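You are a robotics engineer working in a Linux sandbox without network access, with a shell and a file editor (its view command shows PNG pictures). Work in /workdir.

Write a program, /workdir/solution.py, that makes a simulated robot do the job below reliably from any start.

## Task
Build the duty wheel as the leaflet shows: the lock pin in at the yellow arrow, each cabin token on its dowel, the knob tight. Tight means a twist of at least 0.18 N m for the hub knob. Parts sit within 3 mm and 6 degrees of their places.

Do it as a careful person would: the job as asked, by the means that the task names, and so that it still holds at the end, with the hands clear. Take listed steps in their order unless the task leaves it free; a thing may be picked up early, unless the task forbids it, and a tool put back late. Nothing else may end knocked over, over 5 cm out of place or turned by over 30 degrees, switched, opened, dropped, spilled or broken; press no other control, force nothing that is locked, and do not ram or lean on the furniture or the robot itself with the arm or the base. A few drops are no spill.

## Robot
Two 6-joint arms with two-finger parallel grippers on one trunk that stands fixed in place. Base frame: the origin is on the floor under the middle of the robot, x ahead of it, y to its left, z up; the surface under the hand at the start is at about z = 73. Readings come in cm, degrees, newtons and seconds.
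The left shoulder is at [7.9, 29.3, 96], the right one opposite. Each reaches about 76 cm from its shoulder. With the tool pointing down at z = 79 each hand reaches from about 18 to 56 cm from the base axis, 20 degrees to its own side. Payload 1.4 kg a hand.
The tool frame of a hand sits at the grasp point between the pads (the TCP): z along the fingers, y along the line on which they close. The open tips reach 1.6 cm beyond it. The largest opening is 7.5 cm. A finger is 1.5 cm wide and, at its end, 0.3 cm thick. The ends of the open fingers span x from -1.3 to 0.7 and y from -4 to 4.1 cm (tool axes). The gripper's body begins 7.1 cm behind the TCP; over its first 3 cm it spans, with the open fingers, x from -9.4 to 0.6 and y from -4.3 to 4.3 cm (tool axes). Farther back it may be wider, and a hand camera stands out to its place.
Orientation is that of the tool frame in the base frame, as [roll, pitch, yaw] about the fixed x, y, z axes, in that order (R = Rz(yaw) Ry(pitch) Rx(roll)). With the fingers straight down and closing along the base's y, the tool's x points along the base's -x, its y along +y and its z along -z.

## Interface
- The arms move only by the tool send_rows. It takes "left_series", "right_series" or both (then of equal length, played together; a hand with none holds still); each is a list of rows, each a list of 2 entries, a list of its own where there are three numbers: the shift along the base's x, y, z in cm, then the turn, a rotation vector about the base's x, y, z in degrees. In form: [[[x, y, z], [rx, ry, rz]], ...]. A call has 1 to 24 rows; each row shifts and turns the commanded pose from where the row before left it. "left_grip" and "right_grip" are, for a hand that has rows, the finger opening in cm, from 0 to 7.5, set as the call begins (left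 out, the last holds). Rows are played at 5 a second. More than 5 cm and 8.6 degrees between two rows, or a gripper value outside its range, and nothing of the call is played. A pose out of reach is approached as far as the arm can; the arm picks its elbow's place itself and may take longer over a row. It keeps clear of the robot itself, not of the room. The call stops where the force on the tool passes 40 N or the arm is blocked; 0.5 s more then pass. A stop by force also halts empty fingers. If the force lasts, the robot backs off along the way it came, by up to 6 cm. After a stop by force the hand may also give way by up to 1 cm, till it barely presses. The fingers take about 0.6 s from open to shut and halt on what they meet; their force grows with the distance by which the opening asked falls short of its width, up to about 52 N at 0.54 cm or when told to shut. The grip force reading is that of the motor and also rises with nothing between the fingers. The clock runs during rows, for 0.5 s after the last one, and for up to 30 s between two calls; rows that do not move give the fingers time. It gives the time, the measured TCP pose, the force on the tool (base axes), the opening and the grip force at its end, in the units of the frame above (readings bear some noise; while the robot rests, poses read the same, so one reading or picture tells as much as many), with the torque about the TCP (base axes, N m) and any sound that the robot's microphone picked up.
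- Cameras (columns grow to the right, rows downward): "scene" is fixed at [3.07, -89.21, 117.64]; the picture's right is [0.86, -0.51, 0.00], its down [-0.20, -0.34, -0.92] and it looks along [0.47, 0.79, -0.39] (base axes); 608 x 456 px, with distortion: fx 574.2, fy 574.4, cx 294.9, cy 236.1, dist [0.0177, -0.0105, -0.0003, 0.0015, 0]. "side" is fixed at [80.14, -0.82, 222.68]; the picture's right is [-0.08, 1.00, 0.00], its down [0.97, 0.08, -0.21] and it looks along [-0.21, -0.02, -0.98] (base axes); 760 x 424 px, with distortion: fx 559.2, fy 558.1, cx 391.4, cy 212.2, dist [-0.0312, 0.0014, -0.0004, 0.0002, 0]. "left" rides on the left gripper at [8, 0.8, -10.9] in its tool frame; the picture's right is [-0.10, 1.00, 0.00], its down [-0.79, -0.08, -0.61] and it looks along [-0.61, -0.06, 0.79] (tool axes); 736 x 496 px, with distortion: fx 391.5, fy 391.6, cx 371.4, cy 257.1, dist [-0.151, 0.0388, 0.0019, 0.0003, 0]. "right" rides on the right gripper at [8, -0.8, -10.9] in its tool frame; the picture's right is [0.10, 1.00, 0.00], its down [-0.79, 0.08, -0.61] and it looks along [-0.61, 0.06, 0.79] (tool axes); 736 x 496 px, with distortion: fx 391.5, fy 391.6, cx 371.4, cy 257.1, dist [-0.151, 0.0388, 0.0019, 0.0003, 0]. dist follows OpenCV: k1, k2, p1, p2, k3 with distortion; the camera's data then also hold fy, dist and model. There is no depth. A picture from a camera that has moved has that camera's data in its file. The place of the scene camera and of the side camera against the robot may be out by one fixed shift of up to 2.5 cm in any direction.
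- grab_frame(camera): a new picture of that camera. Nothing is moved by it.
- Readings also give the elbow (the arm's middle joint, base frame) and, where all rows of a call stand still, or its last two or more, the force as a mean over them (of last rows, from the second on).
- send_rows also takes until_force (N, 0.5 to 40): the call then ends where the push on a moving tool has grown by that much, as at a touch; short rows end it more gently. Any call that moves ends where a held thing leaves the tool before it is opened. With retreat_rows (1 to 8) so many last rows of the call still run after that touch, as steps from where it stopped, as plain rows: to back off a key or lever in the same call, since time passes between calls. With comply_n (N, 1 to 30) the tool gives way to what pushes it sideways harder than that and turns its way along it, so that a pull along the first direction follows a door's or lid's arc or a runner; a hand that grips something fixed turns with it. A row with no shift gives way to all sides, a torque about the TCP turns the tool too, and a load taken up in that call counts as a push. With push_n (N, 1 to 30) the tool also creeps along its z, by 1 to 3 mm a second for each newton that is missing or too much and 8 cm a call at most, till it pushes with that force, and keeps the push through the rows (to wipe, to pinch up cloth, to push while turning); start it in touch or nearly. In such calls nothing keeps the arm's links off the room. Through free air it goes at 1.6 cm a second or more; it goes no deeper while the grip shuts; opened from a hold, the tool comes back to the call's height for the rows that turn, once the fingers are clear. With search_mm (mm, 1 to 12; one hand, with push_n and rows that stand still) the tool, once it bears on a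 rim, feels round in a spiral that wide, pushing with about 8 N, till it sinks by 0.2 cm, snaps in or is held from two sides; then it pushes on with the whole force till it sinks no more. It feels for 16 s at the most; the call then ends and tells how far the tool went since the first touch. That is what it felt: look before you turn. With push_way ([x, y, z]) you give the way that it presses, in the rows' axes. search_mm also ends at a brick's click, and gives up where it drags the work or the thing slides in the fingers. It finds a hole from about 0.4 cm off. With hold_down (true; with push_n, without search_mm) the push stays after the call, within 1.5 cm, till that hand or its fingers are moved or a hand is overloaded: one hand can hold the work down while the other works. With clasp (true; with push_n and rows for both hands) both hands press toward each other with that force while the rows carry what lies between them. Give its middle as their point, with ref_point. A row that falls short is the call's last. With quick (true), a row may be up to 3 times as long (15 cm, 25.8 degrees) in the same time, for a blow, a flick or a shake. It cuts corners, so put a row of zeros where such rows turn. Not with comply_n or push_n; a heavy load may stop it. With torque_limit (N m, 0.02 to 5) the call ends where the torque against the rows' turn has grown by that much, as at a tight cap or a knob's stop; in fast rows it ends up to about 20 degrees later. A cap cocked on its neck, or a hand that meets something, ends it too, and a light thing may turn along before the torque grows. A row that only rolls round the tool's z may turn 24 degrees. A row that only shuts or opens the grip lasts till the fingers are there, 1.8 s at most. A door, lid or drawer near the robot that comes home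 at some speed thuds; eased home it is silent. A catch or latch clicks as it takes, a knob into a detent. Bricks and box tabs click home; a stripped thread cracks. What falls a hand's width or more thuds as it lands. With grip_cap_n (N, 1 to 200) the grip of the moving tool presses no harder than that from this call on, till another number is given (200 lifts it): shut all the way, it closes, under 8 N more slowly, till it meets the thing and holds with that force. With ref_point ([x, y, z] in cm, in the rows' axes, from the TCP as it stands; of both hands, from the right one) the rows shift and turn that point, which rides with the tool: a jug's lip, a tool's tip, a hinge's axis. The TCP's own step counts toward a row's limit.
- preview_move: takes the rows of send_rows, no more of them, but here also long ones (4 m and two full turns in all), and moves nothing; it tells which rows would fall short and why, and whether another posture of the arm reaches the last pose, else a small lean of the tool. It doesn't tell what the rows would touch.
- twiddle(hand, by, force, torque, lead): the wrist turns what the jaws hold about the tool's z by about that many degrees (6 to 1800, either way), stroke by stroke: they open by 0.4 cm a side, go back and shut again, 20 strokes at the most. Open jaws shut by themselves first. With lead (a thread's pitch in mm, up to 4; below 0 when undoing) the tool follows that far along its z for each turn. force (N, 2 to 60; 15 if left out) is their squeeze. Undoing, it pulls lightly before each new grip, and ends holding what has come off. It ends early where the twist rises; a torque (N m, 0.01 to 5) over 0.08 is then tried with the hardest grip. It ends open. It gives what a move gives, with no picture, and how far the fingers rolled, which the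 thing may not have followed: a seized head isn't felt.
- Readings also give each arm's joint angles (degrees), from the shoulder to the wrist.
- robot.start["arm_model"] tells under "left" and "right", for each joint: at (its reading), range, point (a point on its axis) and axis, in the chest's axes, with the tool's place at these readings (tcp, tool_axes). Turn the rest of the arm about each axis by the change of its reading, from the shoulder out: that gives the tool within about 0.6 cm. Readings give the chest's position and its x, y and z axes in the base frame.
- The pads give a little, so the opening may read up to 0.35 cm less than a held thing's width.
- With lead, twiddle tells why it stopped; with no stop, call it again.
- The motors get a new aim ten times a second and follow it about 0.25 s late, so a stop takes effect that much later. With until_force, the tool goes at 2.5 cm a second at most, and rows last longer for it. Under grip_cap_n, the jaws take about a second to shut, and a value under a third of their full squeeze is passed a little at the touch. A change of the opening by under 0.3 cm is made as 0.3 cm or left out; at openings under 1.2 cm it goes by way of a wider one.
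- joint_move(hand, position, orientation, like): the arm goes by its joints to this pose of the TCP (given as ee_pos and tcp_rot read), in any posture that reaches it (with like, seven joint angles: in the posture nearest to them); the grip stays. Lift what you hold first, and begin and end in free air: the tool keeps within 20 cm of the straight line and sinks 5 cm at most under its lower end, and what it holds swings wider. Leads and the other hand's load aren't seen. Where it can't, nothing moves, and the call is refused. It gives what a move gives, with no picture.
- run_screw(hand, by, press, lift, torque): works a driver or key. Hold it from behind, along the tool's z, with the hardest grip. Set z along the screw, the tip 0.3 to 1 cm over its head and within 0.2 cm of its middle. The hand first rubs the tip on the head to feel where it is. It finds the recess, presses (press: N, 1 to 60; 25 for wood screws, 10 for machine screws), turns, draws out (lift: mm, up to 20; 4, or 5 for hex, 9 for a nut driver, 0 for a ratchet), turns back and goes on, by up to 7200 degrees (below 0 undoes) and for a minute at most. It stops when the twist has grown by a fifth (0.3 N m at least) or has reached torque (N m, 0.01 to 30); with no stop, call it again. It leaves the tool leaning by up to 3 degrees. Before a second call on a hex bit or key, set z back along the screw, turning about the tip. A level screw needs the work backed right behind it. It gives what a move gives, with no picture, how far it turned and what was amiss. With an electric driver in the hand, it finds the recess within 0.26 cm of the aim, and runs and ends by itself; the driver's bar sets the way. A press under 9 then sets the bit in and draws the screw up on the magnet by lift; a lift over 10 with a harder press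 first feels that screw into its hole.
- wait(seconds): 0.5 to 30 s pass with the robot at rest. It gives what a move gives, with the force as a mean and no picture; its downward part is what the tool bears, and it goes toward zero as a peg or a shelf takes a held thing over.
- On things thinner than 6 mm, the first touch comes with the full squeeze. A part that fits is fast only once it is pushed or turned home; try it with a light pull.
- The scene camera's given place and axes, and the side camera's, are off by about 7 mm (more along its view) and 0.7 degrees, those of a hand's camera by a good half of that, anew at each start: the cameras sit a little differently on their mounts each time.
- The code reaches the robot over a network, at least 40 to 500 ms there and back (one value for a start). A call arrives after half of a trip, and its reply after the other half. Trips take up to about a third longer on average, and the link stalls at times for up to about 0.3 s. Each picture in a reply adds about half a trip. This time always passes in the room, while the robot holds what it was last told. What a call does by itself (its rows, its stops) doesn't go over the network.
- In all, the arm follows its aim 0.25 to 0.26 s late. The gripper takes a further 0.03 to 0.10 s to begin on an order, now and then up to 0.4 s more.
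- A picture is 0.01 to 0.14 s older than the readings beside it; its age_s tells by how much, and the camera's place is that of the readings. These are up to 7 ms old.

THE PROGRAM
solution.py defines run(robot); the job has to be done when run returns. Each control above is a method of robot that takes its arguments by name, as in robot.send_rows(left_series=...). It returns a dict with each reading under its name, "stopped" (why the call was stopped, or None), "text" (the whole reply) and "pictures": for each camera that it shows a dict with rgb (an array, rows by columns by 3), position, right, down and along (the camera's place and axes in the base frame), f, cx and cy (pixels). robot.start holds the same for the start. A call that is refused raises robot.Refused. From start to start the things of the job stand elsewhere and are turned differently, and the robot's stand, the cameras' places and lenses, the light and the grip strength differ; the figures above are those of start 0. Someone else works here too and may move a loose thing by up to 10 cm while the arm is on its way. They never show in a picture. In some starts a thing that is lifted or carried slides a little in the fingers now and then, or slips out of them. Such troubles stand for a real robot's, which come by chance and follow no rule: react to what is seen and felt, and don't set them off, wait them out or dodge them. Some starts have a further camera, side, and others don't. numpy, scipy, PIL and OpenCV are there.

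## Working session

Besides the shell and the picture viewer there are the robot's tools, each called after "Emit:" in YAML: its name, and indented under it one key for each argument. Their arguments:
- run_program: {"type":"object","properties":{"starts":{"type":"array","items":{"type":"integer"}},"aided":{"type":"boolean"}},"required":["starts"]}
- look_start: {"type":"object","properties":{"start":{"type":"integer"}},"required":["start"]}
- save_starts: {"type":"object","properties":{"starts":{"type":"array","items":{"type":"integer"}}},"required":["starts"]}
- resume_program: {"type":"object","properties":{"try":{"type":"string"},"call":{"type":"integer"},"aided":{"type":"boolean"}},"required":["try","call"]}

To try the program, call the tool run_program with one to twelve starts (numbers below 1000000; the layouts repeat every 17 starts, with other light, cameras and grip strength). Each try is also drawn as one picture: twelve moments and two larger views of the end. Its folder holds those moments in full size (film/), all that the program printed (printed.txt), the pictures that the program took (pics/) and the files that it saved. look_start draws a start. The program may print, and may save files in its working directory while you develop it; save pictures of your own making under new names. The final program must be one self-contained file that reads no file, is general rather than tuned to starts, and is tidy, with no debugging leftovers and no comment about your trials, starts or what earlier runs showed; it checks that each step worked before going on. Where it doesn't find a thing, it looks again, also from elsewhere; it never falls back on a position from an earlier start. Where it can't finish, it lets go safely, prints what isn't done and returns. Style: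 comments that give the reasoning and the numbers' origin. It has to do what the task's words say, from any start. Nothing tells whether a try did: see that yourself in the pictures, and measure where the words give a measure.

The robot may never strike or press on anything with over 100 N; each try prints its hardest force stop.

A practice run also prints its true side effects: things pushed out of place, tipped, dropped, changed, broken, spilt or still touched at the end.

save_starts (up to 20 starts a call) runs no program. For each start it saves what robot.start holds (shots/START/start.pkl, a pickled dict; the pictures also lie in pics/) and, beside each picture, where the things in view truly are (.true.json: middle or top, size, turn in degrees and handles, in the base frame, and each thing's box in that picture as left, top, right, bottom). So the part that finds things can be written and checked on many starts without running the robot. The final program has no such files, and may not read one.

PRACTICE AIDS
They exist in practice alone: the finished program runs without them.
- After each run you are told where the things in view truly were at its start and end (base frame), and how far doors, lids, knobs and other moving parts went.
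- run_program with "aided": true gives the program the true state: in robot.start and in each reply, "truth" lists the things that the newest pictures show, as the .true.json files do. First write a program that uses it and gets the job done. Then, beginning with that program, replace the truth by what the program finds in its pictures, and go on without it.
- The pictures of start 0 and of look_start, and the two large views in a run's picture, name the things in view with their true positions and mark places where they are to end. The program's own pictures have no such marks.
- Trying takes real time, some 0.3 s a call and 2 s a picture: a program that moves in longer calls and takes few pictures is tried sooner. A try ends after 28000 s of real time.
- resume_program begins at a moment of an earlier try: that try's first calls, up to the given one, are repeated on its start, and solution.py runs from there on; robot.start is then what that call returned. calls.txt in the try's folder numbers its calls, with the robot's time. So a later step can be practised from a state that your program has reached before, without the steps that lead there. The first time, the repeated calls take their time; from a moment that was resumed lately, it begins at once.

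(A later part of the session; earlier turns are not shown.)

```bash
cd /workdir; cat src/50_calibrate.py src/60_plan.py
```

```text
# -------------------------------------------------------------- calibration

# An idle arm is swung out so far that the other can work in front of its shoulder.
PARK = {"left": np.array([45.0, 0, 100, 70, 0, 0]), "right": np.array([-40.0, 0, 100, 70, 0, 0])}
# Views of the board that spread over reach, height and wrist angle: distance, yaw, pitch.
BOARD_VIEWS = [(36, 0, 10), (31, 50, 0), (26, 0, -5), (31, -50, 0), (26, -20, 28), (36, 15, 35)]


def viewpoint(hand, target, distance, yaw=0.0, pitch=0.0):
    """Joints that show a target in the picture's upper half, clear of the fingers.

    yaw counts from the target's bearing.  Both angles give way until the pose is in reach.
    """
    sight = hand.lens.place + distance * (rot_y(-18) @ UP)
    choices = sorted(itertools.product(range(0, 61, 10), range(-30, 51, 5)), key=lambda c: c[0] + 1.5 * abs(c[1]))
    for less, more in choices:
        axes = tool_axes(hand.bearing(target) + np.sign(yaw) * max(abs(yaw) - less, 0), pitch + more)
        q = hand.joints_for(sight, np.asarray(target, float), axes)
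        # The fingertips stay 4 cm above the stud, and the camera in front of the robot's deck.
        if q is not None and pitch + more < 52:
            tool = forward(hand.shoulder, q)
            if tool.at(TIP)[2] > 83.5 and tool.at(hand.lens.place)[0] > 19:
                return q
    return None


def calibrate(hands, sightings):
    """Find each joint's offset and each camera's turn on its mount; returns the board's pose.

    A sighting is a hand, its readings and the board's pose in its camera's frame.  The board is
    level and of known height, and all sightings of both hands have to agree on where it is.
    """
    hand, read, seen = sightings[0]
    first = forward(hand.shoulder, hand.true(read)) * hand.lens * seen
    usual = np.array([1.5, 1.5, 2, 3, 3, 3] + [0.5] * 3 + [0.15] * 3)  # the size of the errors in Hand.adopt

    def adopt(x):
        for hand, errors in zip(hands, x[3:].reshape(len(hands), -1)):
            hand.adopt(errors.copy())
        return Pose([*(first.place[:2] + x[:2]), BOARD_TOP], rot_z(first.yaw + x[2]))

    def misses(x):
        board = adopt(x)
        rows = [change(forward(hand.shoulder, hand.true(read)), board * (hand.lens * seen).inverse())
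                for hand, read, seen in sightings]
        # A sighting is good to 1 mm and 0.2 degrees.
        return np.r_[np.ravel(rows / np.repeat([0.1, 0.2], 3)), np.ravel(x[3:].reshape(len(hands), -1) / usual)]

    rough = least_squares(misses, np.zeros(3 + len(usual) * len(hands)))
    solved = least_squares(misses, rough.x, loss="cauchy", f_scale=2)  # now and then a sighting is far out
    trace("calibration", [sum(s[0] is h for s in sightings) for h in hands], (solved.fun[:6 * len(sightings)].reshape(-1, 6) * np.repeat([0.1, 0.2], 3)).std(0), solved.x[3:9], solved.x[15:21])
    return adopt(solved.x)


def fixed_view(picture):
    """The view of a camera that stands in the room; good to some centimetres only."""
    u, _, vt = np.linalg.svd(np.c_[picture["right"], picture["down"], picture["along"]])
    view = View(picture, Pose(picture["position"], u @ vt))
    view.rgb *= table_gain(view)
    return view


# ----------------------------------------------------------------- planning

class Solid:
    """An upright prism over a convex outline: something that the hand has to keep clear of."""

    def __init__(self, corners, top, taper=0.0):
        hull = cv2.convexHull(np.float32(corners)[:, :2].copy())[:, 0].astype(float)
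        sides = np.roll(hull, -1, 0) - hull
        self.normals = sides[:, ::-1] * [1, -1] / np.linalg.norm(sides, axis=1, keepdims=True)
        self.distances = (self.normals * hull).sum(1)
        self.top, self.taper = top, taper

    def gap(self, points):
        beside = (points[:, :2] @ self.normals.T - self.distances).max(1) + self.taper * (points[:, 2] - TABLE)
        return float(np.maximum(beside, points[:, 2] - self.top).min())


def clearance(points, solids):
    return min(solid.gap(points) for solid in solids)


def round_solid(pose, profile):
    return Solid(pose.at(lathe(profile, count=12)), pose.place[2] + profile[-1][1])


def slab(near, far, top):
    return Solid([[near, -99], [far, -99], [far, 99], [near, 99]], top)


# The deck that the arms stand on, and the arms' bases.
BODY = [slab(-20, 16.3, 84.8), slab(-20, 12.5, 100)]


@functools.lru_cache(maxsize=64)
def hand_points(opening):
    """Points on fingers, gripper body and camera, in tool axes."""
    points = []
    for z in (1.7, 1.0, 0.3, -0.4, -1.1, -2.2, -3.6, -5.0, -6.5):
        thick = np.interp(-z, [-1.7, 1.04, 3.59, 4.8], [0.3, 0.8, 1.8, 2.6])
        back = np.interp(-z, [-1.7, -1.45, 2.15, 6.5], [-0.2, -0.9, -4.1, -8])
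        for x, y in ((0.5, 0), (0.5, thick), (0.25 + back / 2, 0), (0.25 + back / 2, thick), (back, 0), (back, 0.4)):
            points += [(x, s * (y + opening / 2), z) for s in (1, -1)]
    points += itertools.product((-9.4, -4.4, 0.6), (-5, -2.5, 0, 2.5, 5), (-7.1, -12))
    camera = [(2, -9.6), (4, -10.5), (6.3, -10.5), (8, -10.5), (9.7, -9.5), (11.1, -11.4), (7.7, -14)]
    return np.array(points + [(x, y, z) for x, z in camera for y in (-2.9, -1, 1, 2.9)], float)


def deck_room(hand, q):
    """How far the gripper is from where the robot would stop it, to keep it off the deck (limits from preview_move)."""
    fingers = hand_points(6.0)[hand_points(6.0)[:, 2] > -7]
    points = hand.as_read(q).at([*fingers, *itertools.product((-9.4, -4.4, 0.6), (-6, 0, 6), (-5, -12))])
    return np.maximum(points[:, 0] - 17.2, np.abs(points[:, 2] - 82.4) - 4.4).min()


class Grasp:
    """How a part stands in a hand that is pitched forward, and so has to be pitched to set it down."""

    # Width between the pads, opening to pass over it, and the fingertips' height over the part's foot.
    # The tips go as low as a thin part needs; on the pin they stay above its holder, in or beside which it stands.
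    SIZES = {**{name: (4.2, 5.8, 0.35) for name in TOKENS},
             "spacer": (5.0, 6.6, 0.15), "collar": (2.8, 4.4, 0.15), "knob": (3.4, 5.0, 0.45),
             "disc": (3.2, 5.0, 1.15), "pin": (1.8, 3.6, 3.8)}

    def __init__(self, hand, name, pitch):
        self.hand, self.name, self.pitch = hand, name, pitch
        self.width, self.opening, self.height = self.SIZES[name]
        if pitch > 50 and name == "pin":  # the camera then hangs below the fingertips
            self.height += 0.6
        up = self.axes(0).T @ UP
        # The part's axis crosses the middle of the pad's end; the more the hand is pitched, the
        # nearer that has to be to the corner which then hangs lowest.
        through = TIP + [-0.2 + 0.012 * min(pitch, 47), 0, 0]
        self.foot = through - up * (((through - FINGER) @ up).max() + self.height)
        self.held = None  # the part's pose in the tool frame, while it is in the fingers
        self.measured = False  # whether that pose has been seen since the fingers shut
        self.origin = None  # where and at what yaw it was picked up

    def axes(self, yaw):
        return tool_axes(yaw, self.pitch)

    @property
    def rise(self):
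        """Height from which the open fingers come down, clear of the part's top while they still sway."""
        return max(HEIGHT[self.name] - self.height + 1.3, 2.5)

    def stance(self, place, yaw, solids, opening, rise):
        """Cost of holding the part at this place with the hand at this yaw; infinite if it cannot."""
        axes = self.axes(yaw)
        low, high = (self.hand.joints_for(self.foot, place + height * UP, axes) for height in (0, rise))
        if low is None or high is None:
            return np.inf
        points = (hand_points(opening) - self.foot) @ axes.T + place
        # What is behind the fingers should have 0.7 cm more room, for it sways more and is not seen.
        swayed = points - np.outer(hand_points(opening)[:, 2] < -4, 0.7 * UP)
        room = clearance(swayed, solids)
        if swayed[:, 2].min() < TABLE - 0.3 or room < 0.1 and clearance(points, solids) < 0.1:
            return np.inf
        if points[:, 0].min() < 22 and min(deck_room(self.hand, low), deck_room(self.hand, high)) < 0:
            return np.inf
        sight = np.linspace(place + self.height * UP, place + axes @ (self.hand.lens.place - self.foot), 12)
        screened = clearance(sight[2:], solids) < 0
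        near_limit = np.maximum(8 - np.minimum(low - Q_LOW, Q_HIGH - low), 0).sum()
        stretch = max(62 - low[2] - min(self.hand.elbow_error(low), 0), 0) / 22  # a straight arm aims worse
        aside = wrap(yaw - self.hand.bearing(place)) / 70
        return aside ** 2 + 3 * max(1 - room, 0) ** 2 + 0.04 * near_limit + stretch ** 2 + 3 * screened

    def stances(self, place, solids, opening, rise):
        """Cost and yaw of all stances that serve, cheapest first."""
        yaws = self.hand.bearing(place) + np.r_[-100:101:10, -15:16:10]
        costs = [self.stance(place, yaw, solids, opening, rise) for yaw in yaws]
        return sorted((cost, yaw) for cost, yaw in zip(costs, yaws) if cost < np.inf)


# Leaning back gets the camera clear of the deck; leaning forward adds reach, until it would touch the table.
PITCHES = (-30, -15, 0, 8, 15, 20, 25, 30, 35, 40, 44, 47, 50, 54, 57, 60, 63)
```

```bash
cd /workdir; cat src/70_job.py
```

```text
# ------------------------------------------------------------------ the job

ORDER = ["spacer", "disc", "pin", *TOKENS, "collar", "knob"]
# Over the board's top: where each part's foot ends, and the top of the peg or hole that takes it.
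SEAT = {**{name: 1.7 for name in TOKENS}, "spacer": 0.0, "disc": 0.9, "pin": -0.9, "collar": 3.3, "knob": 4.1}
ENTRY = {**{name: 2.58 for name in TOKENS}, "spacer": 5.05, "disc": 5.05, "pin": 1.7, "collar": 5.05, "knob": 5.05}
# What a dropped part can come to lie on: a token, the disc, the board or the table.
LEVELS = (BOARD_TOP + 3.2, BOARD_TOP + 1.7, BOARD_TOP, TABLE)
STEP = 4.0  # where the stud's threaded end widens into its shank
# Spots (x, y) and yaws for the hand cameras, chosen so that their pictures together cover the table.
SWEEP = {"left": [(34, 22, 60), (46, 42, 60), (66, 30, 0), (34, 26, 0), (46, 14, -60), (46, 42, -90)],
         "right": [(66, -30, 60), (46, -42, 60), (46, -30, -60), (26, -30, -60), (50, -42, -90)]}


def patches(mask, least):
    """The cells of each patch of a table map that is at least so many cells wide, the largest first."""
    count, labels = cv2.connectedComponents(cv2.morphologyEx(np.uint8(mask), cv2.MORPH_OPEN, np.ones((least, least))))
    return sorted((GRID[labels == label] for label in range(1, count)), key=len, reverse=True)


def lying(board):
    """A measured pose of the board, set level and at its known height."""
    return Pose([*board.place[:2], BOARD_TOP], rot_z(board.yaw))


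class Table:
    """What is known of the things on the table, and the looking that keeps it up to date."""

    def __init__(self, robot):
        self.robot = robot
        self.hands = [Hand(robot, "left"), Hand(robot, "right")]
        scene = fixed_view(robot.grab_frame(camera="scene")["pictures"]["scene"])
        self.board = find_board(scene) or Pose([50, 0, BOARD_TOP])  # if it is not seen, the hands look straight ahead
        self.surveyed = False
        self.lost = None  # the hand whose camera has missed the board
        self.disc = Pose([0, 0, SEAT["disc"]])  # in the board's frame, once it is on the stud
        self.loose, self.built, self.dropped = {}, [], set()
        self.standing = []  # the leaflet and whatever else is no part of the wheel
        self.bare = np.zeros(GRID.shape[:2], bool)

    # ---- the first look round

    def survey(self):
        """Look at the board and over the table with both hands; calibrate them and find all things."""
        shots = []
        for hand in self.hands:
            hand.adopt(UNCALIBRATED)
        self.hands[1].glide(PARK["right"])
        for hand in self.hands:
            places = [(self.board.place, *angles) for angles in BOARD_VIEWS]
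            places += [([x, y, TABLE], 40, yaw) for x, y, yaw in SWEEP[hand.side]]
            for q in (viewpoint(hand, *place) for place in places):
                if q is not None:
                    hand.glide(q)
                    shots.append((hand, hand.picture(), hand.read))
            hand.glide(PARK[hand.side])
        # The first picture is taken once more, to show that the board has stood still all the while.
        hand, _, read = shots[0]
        hand.glide(hand.true(read))
        shots.append((hand, hand.picture(), hand.read))
        hand.glide(PARK[hand.side])
        self.study(shots)
        self.surveyed = True

    def study(self, shots):
        """A view takes 40 MB once it is analysed, so only the pictures are kept and each view is made as needed."""
        def views(hands=self.hands):
            return (hand.view_of(picture, read) for hand, picture, read in shots if hand in hands)

        for hand in self.hands:
            hand.find_lens([picture for other, picture, _ in shots if other is hand])
            hand.gain = hand.gain * np.median([table_gain(view) for view in views([hand])], axis=0)
        # Three views give a first calibration, with which the board is easily found in the others.
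        sightings = {}
        for first in (True, False, False):
            for k, (hand, picture, read) in enumerate(shots):
                if first and sum(entry[0] is hand for entry in sightings.values()) >= 3:
                    continue
                view = hand.view_of(picture, read)
                seen = search_board(view) if first else fit_board(view, self.board)
                if seen and (first or seen.share > 0.8 and seen.count > 180):
                    sightings[k] = hand, read, Pose(view.place, view.axes).inverse() * seen
            if not sightings:
                raise Trouble("the board is nowhere to be seen")
            self.board = calibrate(self.hands, list(sightings.values()))
        ends = [hand.view_of(picture, read) for hand, picture, read in (shots[0], shots[-1])]
        first, last = (fit_board(view, self.board) for view in ends)
        trace("stood", first.share, last.share, first.count, last.count, change(first, last))
        if min(first.share, last.share) < 0.7 or norm(change(first, last) * [1, 1, 0, 0, 0, 0.3]) > 0.7:
            self.board = lying(search_board(ends[1]) or self.board)
            raise Trouble("the board has been moved")
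        for hand in self.hands:
            if sum(entry[0] is hand for entry in sightings.values()) < 3:
                raise Trouble(f"the {hand.side} camera did not find the board")
        self.note_best(ORDER, views())
        self.map_table(views())

    def note_best(self, names, views):
        """Believe the clearest and nearest sight of each part."""
        found = [(pose.score - 0.002 * norm(pose.place - view.place), name, pose)
                 for view in views for name in names for pose in self.spot(view, name)]
        self.loose.update((name, pose) for _, name, pose in sorted(found, key=lambda entry: entry[0]))

    def spot(self, view, name):
        """Clear sights of a part, on the uppermost level that has any.

        Shadows, print and other things of its colour score 0.6 at most.  Among the tokens less has to do,
        for they always hide some of it.
        """
        for level, least in list(zip(LEVELS, (0.72, 0.55, 0.72, 0.72)))[0 if name in self.dropped else -1:]:
            poses = [spot_disc(view, level)] if name == "disc" else [
                fit_part(view, guess, name, askew=self.may_lean(name, guess)) for guess in guess_parts(view, name, level)]
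            found = [pose for pose in poses if pose and pose.score > least and self.level_at(pose.place) == level
                     and abs(pose.place[2] - level) < 0.9 and norm(self.board.local(pose.place)[:2]) > 2.5]
            if found:
                return sorted(found, key=lambda pose: -pose.score)
        return []

    def may_lean(self, name, pose):
        """Whether a small part has fallen where it can lie askew: on the wheel or against the board."""
        across = np.abs(self.board.local(pose.place)[:2]).max()
        return name in self.dropped and name != "disc" and across < 15 + PROFILE[name][0][0]

    def level_at(self, place):
        across = self.board.local(place)[:2]
        on_token = any(norm(across - self.seat(name)[:2]) < 2.1 for name in self.built if name in TOKENS)
        on_disc = "disc" in self.built and norm(across) < 10
        return LEVELS[[on_token, on_disc, np.abs(across).max() < 15, True].index(True)]

    def refresh(self, view):
        """Someone may have moved the loose parts: note those that are now seen elsewhere nearby."""
        for name, last in self.loose.items():
            for pose in self.spot(view, name)[:1]:
                if 2 < norm((pose.place - last.place)[:2]) < 16 and norm(pose.place - view.place) < 45:
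                    trace("moved", name, last.place, pose.place)
                    self.loose[name] = pose

    def search(self, name, near):
        """Look for a part round the given place, then over the whole table."""
        spots = []
        if near is not None:
            hand = self.nearest_first(near)[0]
            rounds = [(0, 0, 0), (-8, 0, 0), (8, 0, 0), (0, 0, 70), (0, 0, -70)]
            spots += [(hand, [near[0] + x, near[1] + y, TABLE], 34, yaw) for x, y, yaw in rounds]
        for hand in self.hands[::-1 if name in ("disc", "pin") else 1]:
            spots += [(hand, [x, y, TABLE], 40, yaw) for x, y, yaw in SWEEP[hand.side]]
            spots += [(hand, self.board.place, 34, yaw) for yaw in (50, -50)]
        for hand, *spot in spots:
            view = self.overlook(hand, *spot)
            if view:
                keep("search " + name, view)
                self.refresh(view)
                self.note_best([name], [view])
                if name in self.loose:
                    return
        raise Trouble(f"the {name} is nowhere to be seen")

    def map_table(self, views):
        """Note where the table is bare, and what else stands on it."""
        count, paper, table = np.zeros((3, *GRID.shape[:2]))
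        for view in views:
            white, seen = view.plan(view.mask("paper"), TABLE)
            count += seen
            paper += seen * white
            table += seen * view.plan(view.mask("table"), TABLE)[0]
        self.bare = table > 0.5 * count + 0.1
        other = ~self.bare & (count > 0) & (np.abs(self.board.local(GRID)[..., :2]).max(-1) > 16)
        for name, pose in self.loose.items():
            other &= np.linalg.norm(pose.local(GRID)[..., :2], axis=-1) > (PROFILE[name][0][0] + 1.5) * (name != "pin")
        near = np.linalg.norm(self.board.local(GRID)[..., :2], axis=-1) < 45
        # The leaflet is the largest white patch; it is 27 cm high and leans back.
        white = patches(other & near & (paper > 0.4 * count + 0.1) & (table < 0.2 * count), 3)
        self.standing = [Solid(cells, TABLE + 27, taper=0.3) for cells in white[:1]]
        # The pin's holder is 6 x 5 cm and 3.2 high; seen aslant it covers up to three times its foot.
        self.standing += [Solid(cells, TABLE + 3.2) for cells in patches(other & near, 7)
                          if 25 < len(cells) * CELL ** 2 < 100 and cells[:, 0].min() > 24]

    def clear_spots(self, name):
        """Bare places in easy reach where a part can be set down for a new grip."""
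        radius = PROFILE[name][0][0] + 2.5
        size = 2 * int(radius / CELL) + 1
        bare = cv2.erode(np.uint8(self.bare), cv2.getStructuringElement(cv2.MORPH_ELLIPSE, (size, size)))
        places = GRID[::4, ::4][bare[::4, ::4] > 0] + TABLE * UP
        solids = [solid for solid in self.solids(name) if solid not in BODY]
        places = [place for place in places if place[0] > 27.5 and clearance(place[None] - UP, solids) > 0
                  and np.abs(self.board.local(place)[:2]).max() > 15 + radius
                  and all(norm(place - pose.place) > radius + PROFILE[other][0][0] + 1
                          for other, pose in self.loose.items() if other != name)]
        spots = []
        for place in sorted(places, key=lambda place: max(hand.distance(place) for hand in self.hands)):
            if all(norm(place - other) > 7 for other in spots):
                spots.append(place)
        return spots[:8]

    # ---- the wheel as it grows

    def seat(self, name):
        """Where a part's foot belongs, in the board's frame."""
        middle = self.disc.at(dowel_of(name)) if name in TOKENS else self.disc.at(LOCK) if name == "pin" else (0, 0)
        return np.array([middle[0], middle[1], SEAT[name]])

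    def poses(self):
        """Where all parts are, loose or on the wheel."""
        return {**self.loose, **{name: self.board * Pose(self.seat(name)) for name in self.built}}

    def solids(self, but=None):
        corners = self.board.at([[x, y, 0] for x in (-15, 15) for y in (-15, 15)])
        solids = BODY + self.standing + [Solid(corners, BOARD_TOP - 0.3)]
        if but not in ("spacer", "disc", "collar", "knob"):
            solids.append(round_solid(self.board, STUD))
        for name, pose in self.poses().items():
            if name == "disc":
                solids += [round_solid(pose, HUB)] * (but not in ("disc", "collar"))
                solids += [round_solid(pose, [(10, 0.5)])] * (but != "disc")
            elif name != but:
                solids.append(round_solid(pose, PROFILE[name]))
        return solids

    def wheel_marks(self, view, pose):
        """Marks of the board and marks of the disc with its tokens, each less those that nearer things hide."""
        hidden, upper = np.zeros_like(view.hidden), []
        parts = {name: PROFILE[name] for name in self.built}
        if "disc" in parts:
            del parts["spacer"]
            parts["disc"] = HUB + [(0.4, 4.15)]  # with the stud
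        for name in sorted(parts, key=lambda name: norm(pose.at(self.seat(name)) - view.place)):
            seat = Pose(self.seat(name))
            if name in TOKENS:
                upper += [marks.moved(seat).without(view, pose, hidden) for marks in part_marks(view, pose * seat, name)]
            if name == "disc":
                upper += [marks.moved(self.disc).without(view, pose, hidden) for marks in hub_marks(view, pose * self.disc)]
            hidden = np.maximum(hidden, grown(silhouette(view, pose * seat, parts[name]), 3))
        if "disc" in parts:
            disc = pose * self.disc
            upper += [marks.moved(self.disc).without(view, pose, hidden)
                      for marks in mounted_rim_marks(view, disc) + face_marks(view, disc)]
            hidden = np.maximum(hidden, grown(silhouette(view, disc, PROFILE["disc"]), 3))
        return [marks.without(view, pose, hidden) for marks in board_marks(view, pose)], upper

    def locate(self, view, covered=None, touched=False, least=0.5):
        """Fit the wheel to a view.  In the pose returned, seat() gives the true places of pegs and holes."""
        pose = board = fit_near(view, self.board, lambda pose: sum(self.wheel_marks(view, pose), []),
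                                [0.6, 0.6, 0.25, 0.4, 0.4, 1.5], covered)
        if "disc" in self.built:  # it has two degrees of play on the pin, and tips by three under a touch
            pose = fit(view, board, lambda pose: self.wheel_marks(view, pose)[1],
                       [0.2] * 3 + [2] * 3 if touched else [0.1, 0.1, 0.05, 0.2, 0.2, 2], (18, 12, 8, 5, 3, 2), covered)
        keep("wheel", view, pose)
        if pose.share < least or pose.count < 30:
            self.lost = view.hand
            raise Trouble("the board is not where it was")
        if board.share > 0.7:
            self.board = lying(board)
        return pose

    def overlook(self, hand, place, distance, yaw=0.0):
        """A view of a place from a comfortable distance; None if this hand cannot get one."""
        q = viewpoint(hand, place, distance, yaw)
        if q is None:
            return None
        self.give_way_to(hand)
        self.travel(hand, q)
        return hand.look()

    def find_wheel(self):
        """Look for the board anew, from farther off."""
        for hand in sorted(self.hands, key=lambda hand: hand is not self.lost):
            for distance, yaw in ((36, 0), (34, 50), (34, -50), (44, 0)):
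                view = self.overlook(hand, self.board.place, distance, yaw)
                pose = view and search_board(view, "disc" in self.built)
                if pose:
                    self.board, self.lost = lying(pose), None
                    return
        raise Trouble("the board is nowhere to be seen")

    # ---- getting about

    def nearest_first(self, place):
        return sorted(self.hands, key=lambda hand: hand.distance(place))

    def park(self, hand):
        if np.abs(hand.q - PARK[hand.side]).max() > 8:
            self.travel(hand, PARK[hand.side])

    def travel(self, hand, q, opening=None, load=None, but=None):
        """Glide to q, by way of poses drawn up toward the parked one if the straight way is not clear."""
        points = hand_points(max(hand.opening, opening or 0))
        if load is not None:
            points = np.vstack([points, load])
        solids = self.solids(but) + [slab(0, 99, TABLE + 2.8)]  # any loose part may have been moved into the way

        def room(path):
            return min(clearance(forward(hand.shoulder, q).at(points), solids) for q in path)

        def drawn_up(q, share):
            return q + share * (PARK[hand.side] - q) * [0, 1, 1, 1, 1, 0]

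        wanted, paths = min(2.0, room([hand.q, q]) - 0.3), []
        for share in (0, 0.12, 0.25, 0.5, 1):
            stops = [hand.q, drawn_up(hand.q, share), drawn_up(q, share), q] if share else [hand.q, q]
            path = [step for a, b in zip(stops, stops[1:]) for step in joint_path(a, b)]
            paths.append((room(path), path))
            if paths[-1][0] > wanted:
                break
        hand.follow(max(paths, key=lambda entry: entry[0])[1], opening)

    def give_way_to(self, hand):
        self.park(self.hands[1 - self.hands.index(hand)])
```

```bash
cd /workdir; sed -n 1,320p src/80_work.py
```

```text
THREAD = 0.125  # the knob sinks by so many cm a turn
ASKEW = 10  # degrees of lean in the fingers beyond which a part is better set down and taken anew
KNOB_ON = 4.8  # its foot's height over the board when it has only been set on the stud
# Sideways shifts (cm) of the tries to enter a part.  Its chamfer takes up 0.14, so rings 0.17 apart leave no gap.
TRIES = [rot_z(angle) @ [radius, 0, 0] for radius, angles in
         ((0, (0, 0)), (0.17, (0, 180, 60, 240, 120, 300)), (0.34, range(0, 360, 40))) for angle in angles]
ROCKING = [np.array([x, y, 0]) for x, y in ((0, 0), (0, 1), (0, 1), (0, 0), (0, -1), (0, -1), (0, 0),
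                                            (1, 0), (1, 0), (0, 0), (-1, 0), (-1, 0), (0, 0))]


class Job(Table):
    """Picking parts up and putting them on the wheel."""

    def __init__(self, robot):
        super().__init__(robot)
        self.grasp = None  # the one in use
        self.failures = set()  # the grasps that came to nothing
        self.near = None  # where the part in work was last
        self.aligned = self.tight = self.audited = False
        self.knob_height = KNOB_ON

    # ---- planning

    def grasps(self, name):
        """All grasps of a part with their costs.  Upright is best; the more like a failed one, the worse."""
        for hand, pitch in itertools.product(self.hands, PITCHES):
            failed = sum(0.4 + 0.6 * (abs(grasp.pitch - pitch) < 6) for grasp in self.failures
                         if grasp.name == name and grasp.hand is hand)
            # Beyond 42 degrees the camera is so low that it sees a flat part only from the side.
            low = max(pitch - 42, 0) / 5 * (name != "pin")
            yield abs(pitch) / 30 + low + max(failed - 1, 0), Grasp(hand, name, pitch)

    def routes(self, name, start, end):
        """Cost, grasp and the two yaws of each way to take a part from one place to another."""
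        solids = self.solids(name)
        for cost, grasp in self.grasps(name):
            takes = grasp.stances(start, solids, grasp.opening, grasp.rise)
            puts = grasp.stances(end, solids, grasp.width + 1.1, ENTRY[name] - SEAT[name] + 2) if takes else []
            for (take, take_yaw), (put, put_yaw) in itertools.product(takes, puts):
                yield cost + take + put, grasp, take_yaw, put_yaw

    def plan(self, name):
        """The best route to the part's seat, or else to a clear spot from which there is a good one.

        Returns the route and that spot, or None if there is no way.
        """
        part, seat = self.loose[name], self.board.at(self.seat(name))
        start = np.r_[part.place[:2], self.level_at(part.place)]

        def cost(route):
            # The disc is best turned to the arrow on its way; what is left has to be turned on the stud.
            return route[0] + (name == "disc") * abs(wrap(part.yaw + route[3] - route[2] - self.board.yaw)) / 60

        def best(a, b):
            return min(self.routes(name, a, b), key=cost, default=(np.inf,))

        direct = best(start, seat)
        # The pads do not square a part that lies askew, but on the bare table it falls flat by itself.
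        options = [(direct[0] + 10 * self.may_lean(name, part), direct, None)]
        detour = 3.0 if name == "pin" else 1.5  # the pin stands badly
        if options[0][0] > 1.6 + detour:
            for spot in self.clear_spots(name):
                first = best(start, spot)
                if first[0] < np.inf:
                    options.append((0.5 * first[0] + best(spot, seat)[0] + detour, first, spot))
        total, route, spot = min(options, key=lambda option: option[0])
        return (route, spot) if total < np.inf else None

    def above(self, hand, point, place, axes, rise):
        """Joints for a pose so high over a place, drawn back as far as reach demands or out as far as the deck does."""
        back, out = rot_z(hand.bearing(place))[:, 0] * -1, np.array([1, 0, 0])
        for distance, way in itertools.product(np.arange(0, 8, 0.5), (back, out)):
            q = hand.joints_for(point, place + rise * UP + distance * way, axes)
            if q is not None and deck_room(hand, q) > 1:
                return q
        raise Trouble(f"the {hand.side} hand cannot get over its work")

    # ---- taking and leaving

    def lift(self, hand, point, straight, rise):
        """Take a point of the tool straight up until clear, then on to the whole rise."""
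        place, axes = hand.pose.at(point), hand.pose.axes
        path = [hand.reach(point, place + height * UP, axes) for height in np.arange(0.3, straight + 0.5, 0.8)]
        end = self.above(hand, point, place, axes, max(rise, straight + 1))
        hand.follow(path + joint_path(path[-1], end)[1:])

    def sight(self, view, name, leeway):
        """A loose part where it was last seen, give or take the leeway, or else wherever it now is nearby."""
        guess = self.loose.pop(name)
        if name == "disc":
            pose = fit_disc(view, guess, (leeway, leeway, 0.2, 0.4, 0.4, 4))
            pose.score = pose.share
        else:
            nearer = [silhouette(view, pose, PROFILE[other]) for other, pose in self.poses().items()
                      if other != "disc" and norm(pose.place - view.place) < norm(guess.place - view.place)]
            clear = view.screened(grown(sum(nearer, np.zeros_like(view.hidden)), 6))
            fits = [fit_part(clear, Pose(guess.place), name, leeway, (20, 12, 7, 4, 2.5, 2)[skip:], askew=askew)
                    for skip in range(3) for askew in {False, self.may_lean(name, guess)}]
            pose = max(fits, key=lambda pose: pose.score + 0.3 * pose.share - 0.01 * pose.lean)
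        if pose.score < 0.72:
            nearby = [other for other in self.spot(view, name) if norm(other.place - guess.place) < 16]
            pose = nearby[0] if nearby else pose
        keep(f"{name} {pose.score:.2f}", view, pose)
        if pose.score < 0.42 and pose.share < 0.6:  # the hand's own shadow can leave nothing but the outline
            raise Trouble(f"the {name} is not where it was")
        self.loose[name] = pose
        return pose

    def approach(self, grasp, yaw, opening):
        """Come over a part and look at it; False if it or a neighbour has been moved since the plan was made."""
        hand, name = grasp.hand, grasp.name
        self.give_way_to(hand)
        self.travel(hand, self.above(hand, grasp.foot, self.loose[name].place, grasp.axes(yaw), 6.5), opening)
        before = dict(self.loose)
        view = hand.look()
        self.refresh(view)
        part = self.sight(view, name, 1.0)
        trace("far", part.place, part.score)
        return all(norm(pose.place - before[other].place) < 2 for other, pose in self.loose.items()
                   if norm(pose.place - part.place) < 18)

    def pick(self, grasp, yaw):
        hand, name, axes = grasp.hand, grasp.name, grasp.axes(yaw)
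        part = self.loose[name]
        for height, slack in ((0.7, 0), (0, 1), (0, 1), (0, 1), (0, 1.3), (0, 1.3), (0, 1.7), (0, 2.2)):
            hand.lower(grasp.foot, part.place + height * UP, axes, grasp.rise - height)
            last, part = part, self.sight(hand.look(), name, 0.4)
            if norm(part.place - last.place) > 1.2:
                raise Trouble(f"the {name} has been moved")
            miss = (part.place - hand.pose.at(grasp.foot)) @ rot_z(yaw)
            trace("near", part.place, part.score, "miss", miss + height * UP, "J3 %.0f" % hand.q[2])
            if (np.abs(miss) < slack * np.array([0.22, 0.3, 0.17])).all():
                break
            if height or -0.6 < miss[2] < grasp.height - 0.05:  # the tips touch neither table nor part
                hand.learn()
        else:
            raise Trouble(f"the fingers do not get round the {name}")
        if not hand.shut(grasp.width, 45):
            raise Trouble(f"the fingers missed the {name}")
        grasp.held, grasp.origin = hand.pose.inverse() * part, (part.place, yaw)
        grasp.held.place[1] = 0
        del self.loose[name]
        self.lift(grasp.hand, grasp.foot, 3 if name == "pin" else 1.5, 6)
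        self.feel(grasp)

    def feel(self, grasp):
        """The fingers go on closing when a part has slipped out of them."""
        if grasp.hand.opening < grasp.width - 0.6:
            raise Trouble(f"the {grasp.name} has slipped out")

    def release(self, grasp):
        """Take the push off first, or the hand would spring on as it lets go."""
        grasp.hand.grip(None, 2)
        grasp.hand.grip(grasp.width + 1.1, 4)
        grasp.held = None
        self.lift(grasp.hand, grasp.foot, grasp.rise - 1, 6)

    def carry(self, grasp, place, yaw, rise):
        load = grasp.held.at(lathe(PROFILE[grasp.name] + SHANK * (grasp.name == "pin"), count=24))
        self.travel(grasp.hand, self.above(grasp.hand, grasp.held.place, place, grasp.axes(yaw), rise), load=load)

    def see_held(self, grasp, view, covered=None):
        """Measure how the part sits in the fingers; returns its pose in this view."""
        name, local, last = grasp.name, view.within(view.tool), grasp.held
        self.feel(grasp)

        def refit(slide, swing, reach):
            # The pads centre and square the part, but it can slide along them and swing about their axis.
            leeway = [slide, slide / 4, slide, 3 * slide, swing, 3 * slide]
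            return fit(local, last, lambda pose: part_marks(local, pose, name), leeway,
                       [r for r in (30, 16, 9, 6, 4, 2.5, 2) if r <= reach], covered)

        def merit(pose):
            # A wide search may catch an edge or a shadow behind the part, so the farther it leads, the better it has to do.
            return pose.share - 0.35 * norm(pose.place - last.place) - 0.03 * angle_between(pose.axes[:, 2], last.axes[:, 2])

        if name == "disc":
            best = fit_disc(local, last, [0.3] * 3 + [2, 2, 3])
        else:
            best = max((refit(0.25, swing, reach) for swing in (0.05, 4) for reach in (4, 9, 16, 30)), key=merit)
            if grasp.measured:  # it seldom moves, and shadows near the seat would only blur what is known
                still = refit(1e-3, 1e-3, 2)
                best = best if merit(best) > still.share + 0.15 else still
        keep(f"held {best.share:.2f} {best.count}", view, best)
        grasp.held, grasp.measured = best, best.share > 0.8 or grasp.measured
        trace("  held", grasp.held.place - grasp.foot, "up", turn_of(turn_onto(grasp.axes(0).T @ UP, grasp.held.axes[:, 2]))[:2], best.share, best.count)
        return view.tool * best

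    def set_down(self, grasp, spot, yaw):
        hand, name = grasp.hand, grasp.name
        self.carry(grasp, spot, yaw, 5)
        view = hand.look()
        part = self.see_held(grasp, view)
        axes, place = turn_onto(part.axes[:, 2], UP) @ view.tool.axes, spot
        if part.lean > ASKEW:  # then it is set on its edge, and tips back when it is let go
            axes, place = grasp.axes(yaw), spot + PROFILE[name][0][0] * np.sin(np.radians(part.lean)) * UP
        hand.rehearse(grasp.held.place, place, axes)
        hand.lower(grasp.held.place, place, axes, 2.5, 0.3)
        self.loose[name] = Pose([*hand.pose.at(grasp.held.place)[:2], spot[2]], rot_z((hand.pose * grasp.held).yaw))
        self.release(grasp)
        self.sight(hand.look(), name, 0.5)

    def room_to_drag(self, name):
        """How many centimetres (7 at most) a part can be dragged toward the nearer arm before it meets something."""
        place, solids = self.loose[name].place, self.solids(name)
        inward = rot_z(self.nearest_first(place)[0].bearing(place)) @ [-1, 0, 0]
        return next((length for length in range(7)
                     if clearance(place[None] + (length + 1) * inward, solids) < PROFILE[name][0][0]), 7)

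    def draw_near(self, name, length):
        """Drag a part that lies at the end of the arm's reach, with the shut fingertips pressed on its top."""
        guess = self.loose[name].place
        hand = self.nearest_first(guess)[0]
        yaw, outer = hand.bearing(guess), 1 if hand.side == "left" else -1
        # Rolled a quarter turn, the hand has its camera beside it instead of below, and reaches 4 cm farther.
        axes, tip = tool_axes(yaw, 52) @ rot_z(90 * outer), np.array([0.1, -0.3 * outer, 1.7])
        inward = rot_z(yaw) @ [-1, 0, 0]
        self.give_way_to(hand)
        self.travel(hand, self.above(hand, tip, guess + 3 * inward, axes, 8), 3.0)
        part = self.sight(hand.look(), name, 1.0)
        if norm((part.place - guess)[:2]) > 3:
            return  # it has been moved, which calls for a new plan
        top = part.place + HEIGHT[name] * UP
        places = [top + inward * distance for distance in np.arange(0, PROFILE[name][-1][0] - 0.3, 0.2)]
        place = next((place for place in places if hand.joints_for(tip, place, axes) is not None), None)
        if place is None:
            raise Trouble(f"the {name} is out of reach")
        hand.shut(0, 20)
        hand.rehearse(tip, place, axes)
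        keep("drag", hand.look())
        hand.lower(tip, place, axes, 2.5, 1.2)  # the arm gives 3 N for each centimetre
        keep("drag", hand.look())
        trace("drag", hand.pose.at(tip) - place, hand.reply[hand.side + "_ft_force"], hand.q)
        hand.follow([hand.reach(tip, place - 1.2 * UP + distance * inward, axes) for distance in length * eased(10)])
        keep("drag", hand.look())
        trace("drag", hand.pose.at(tip) - place, hand.reply[hand.side + "_ft_force"], hand.q)
        self.lift(hand, tip, 1, 6)
        # The tips may slide off on the way, so only a look tells how far it has come.
        self.loose[name] = Pose(part.place + 0.6 * length * inward, part.axes)
        self.sight(hand.look(), name, 1.0)

    # ---- putting on

    def lookalikes(self, view, name):
        """The stretch of the picture where a part shows no edge, because a like colour lies behind it."""
        covered = np.zeros_like(view.hidden)
        if name == "pin":
            covered += silhouette(view, self.board * self.disc, [(1.3, 0.5), (1.3, 0.9)], LOCK[:2])
        for other in set(LOOKALIKES.get(name, ())) & set(self.built):
            covered += silhouette(view, self.board * Pose(self.seat(other)), PROFILE[other])
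        return grown(covered, 4)

    def aim(self, grasp, wheel=None, touched=True):
        """One look at part and wheel: the wheel's pose, the part's foot on it, and tool axes that set it upright."""
        view = grasp.hand.look()
        part = self.see_held(grasp, view, self.lookalikes(view, grasp.name))
        if wheel is None:
            wheel = self.locate(view, grown(silhouette(view, part, PROFILE[grasp.name]), 4), touched)
        trace("  at", (wheel.local(part.place) - self.seat(grasp.name)) @ wheel.axes.T, "lean", angle_between(part.axes[:, 2], wheel.axes[:, 2]),
              "wheel", wheel.place, wheel.lean, wheel.share, wheel.count, "F", grasp.hand.reply[grasp.hand.side + "_ft_force"], "J3 %.0f" % grasp.hand.q[2])
        return wheel, wheel.local(part.place), turn_onto(part.axes[:, 2], wheel.axes[:, 2]) @ view.tool.axes

    def enter(self, grasp, yaw, known=None):
        """Try the way down in the air until it ends true, then go on down it.

        A part that lands on the rim only rests there lightly, and is tried again a little aside.
        """
        hand, name = grasp.hand, grasp.name
        entry = np.r_[self.seat(name)[:2], ENTRY[name]]
        self.carry(grasp, self.board.at(entry), yaw, 2.8)
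        wheel, foot, axes = self.aim(grasp, known, False)
        if angle_between(axes.T @ UP, grasp.axes(0).T @ UP) > ASKEW:
            raise Trouble(f"the {name} sits askew in the fingers")
        # A part for the stud is taken past its step in the same go, while the hand still runs true.
        sink = 0.7 if name == "knob" else entry[2] - STEP + 0.4 if entry[2] > STEP else 1.0
        for shift in TRIES:
            for _ in range(4):
                hand.rehearse(grasp.held.place, wheel.at(entry + shift), axes)
                wheel, foot, axes = self.aim(grasp, known, False)
                if norm((foot - entry - shift)[:2]) < 0.2 and abs(foot[2] - entry[2] - 0.7) < 0.35:
                    break
            hand.lower(grasp.held.place, wheel.at(entry + shift), axes, 2.5, sink)
            foot = self.aim(grasp, known)[1]
            # The knob sinks by only 0.23 cm before it is turned, so it also has to be seen centred.
            sunk = entry[2] - foot[2]
            if sunk > 0.4 or name == "knob" and sunk > 0.12 and norm(foot[:2]) < 0.35:
                return wheel, foot[2], axes
            trace("MISSED")
        raise Trouble(f"the {name} did not go in")

    def press_home(self, grasp, wheel, height, axes, known):
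        """Take an entered part on down, rocking it where it catches; True once it is on its seat."""
        hand, name = grasp.hand, grasp.name
        middle, last, rocks = self.seat(name) * [1, 1, 0], np.inf, 0
        while height > SEAT[name] + 0.3:
            if height < last - 0.25:
                goal = max(height - (1.2 if height > STEP - 0.3 else 4), SEAT[name] - 0.4)
                hand.slide(grasp.held.place, wheel.at(middle + goal * UP), axes, step=0.7)
            elif rocks < 3:
                rocks += 1
                trace("ROCK")
                # Pressed down, the arm pushes outward too, so the rocking is centred a little inward.
                way = rot_z(hand.bearing(wheel.place))
                place = wheel.at(middle + (height - 0.9) * UP) - way @ [0.15 * rocks, 0, 0]
                hand.follow([hand.reach(grasp.held.place, place + 0.3 * way @ step, axes) for step in ROCKING])
            else:
                return False
            last = height
            height = self.aim(grasp, known)[1][2]
        return True

    def put_on(self, grasp, yaw, known=None):
        """Enter the part and press it home; where it stays stuck, draw it off and begin anew."""
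        hand, name = grasp.hand, grasp.name
        for _ in range(4):
            wheel, height, axes = self.enter(grasp, yaw, known)
            if name == "knob" or self.press_home(grasp, wheel, height, axes, known):
                turned = wrap((hand.pose * grasp.held).yaw - wheel.yaw)
```

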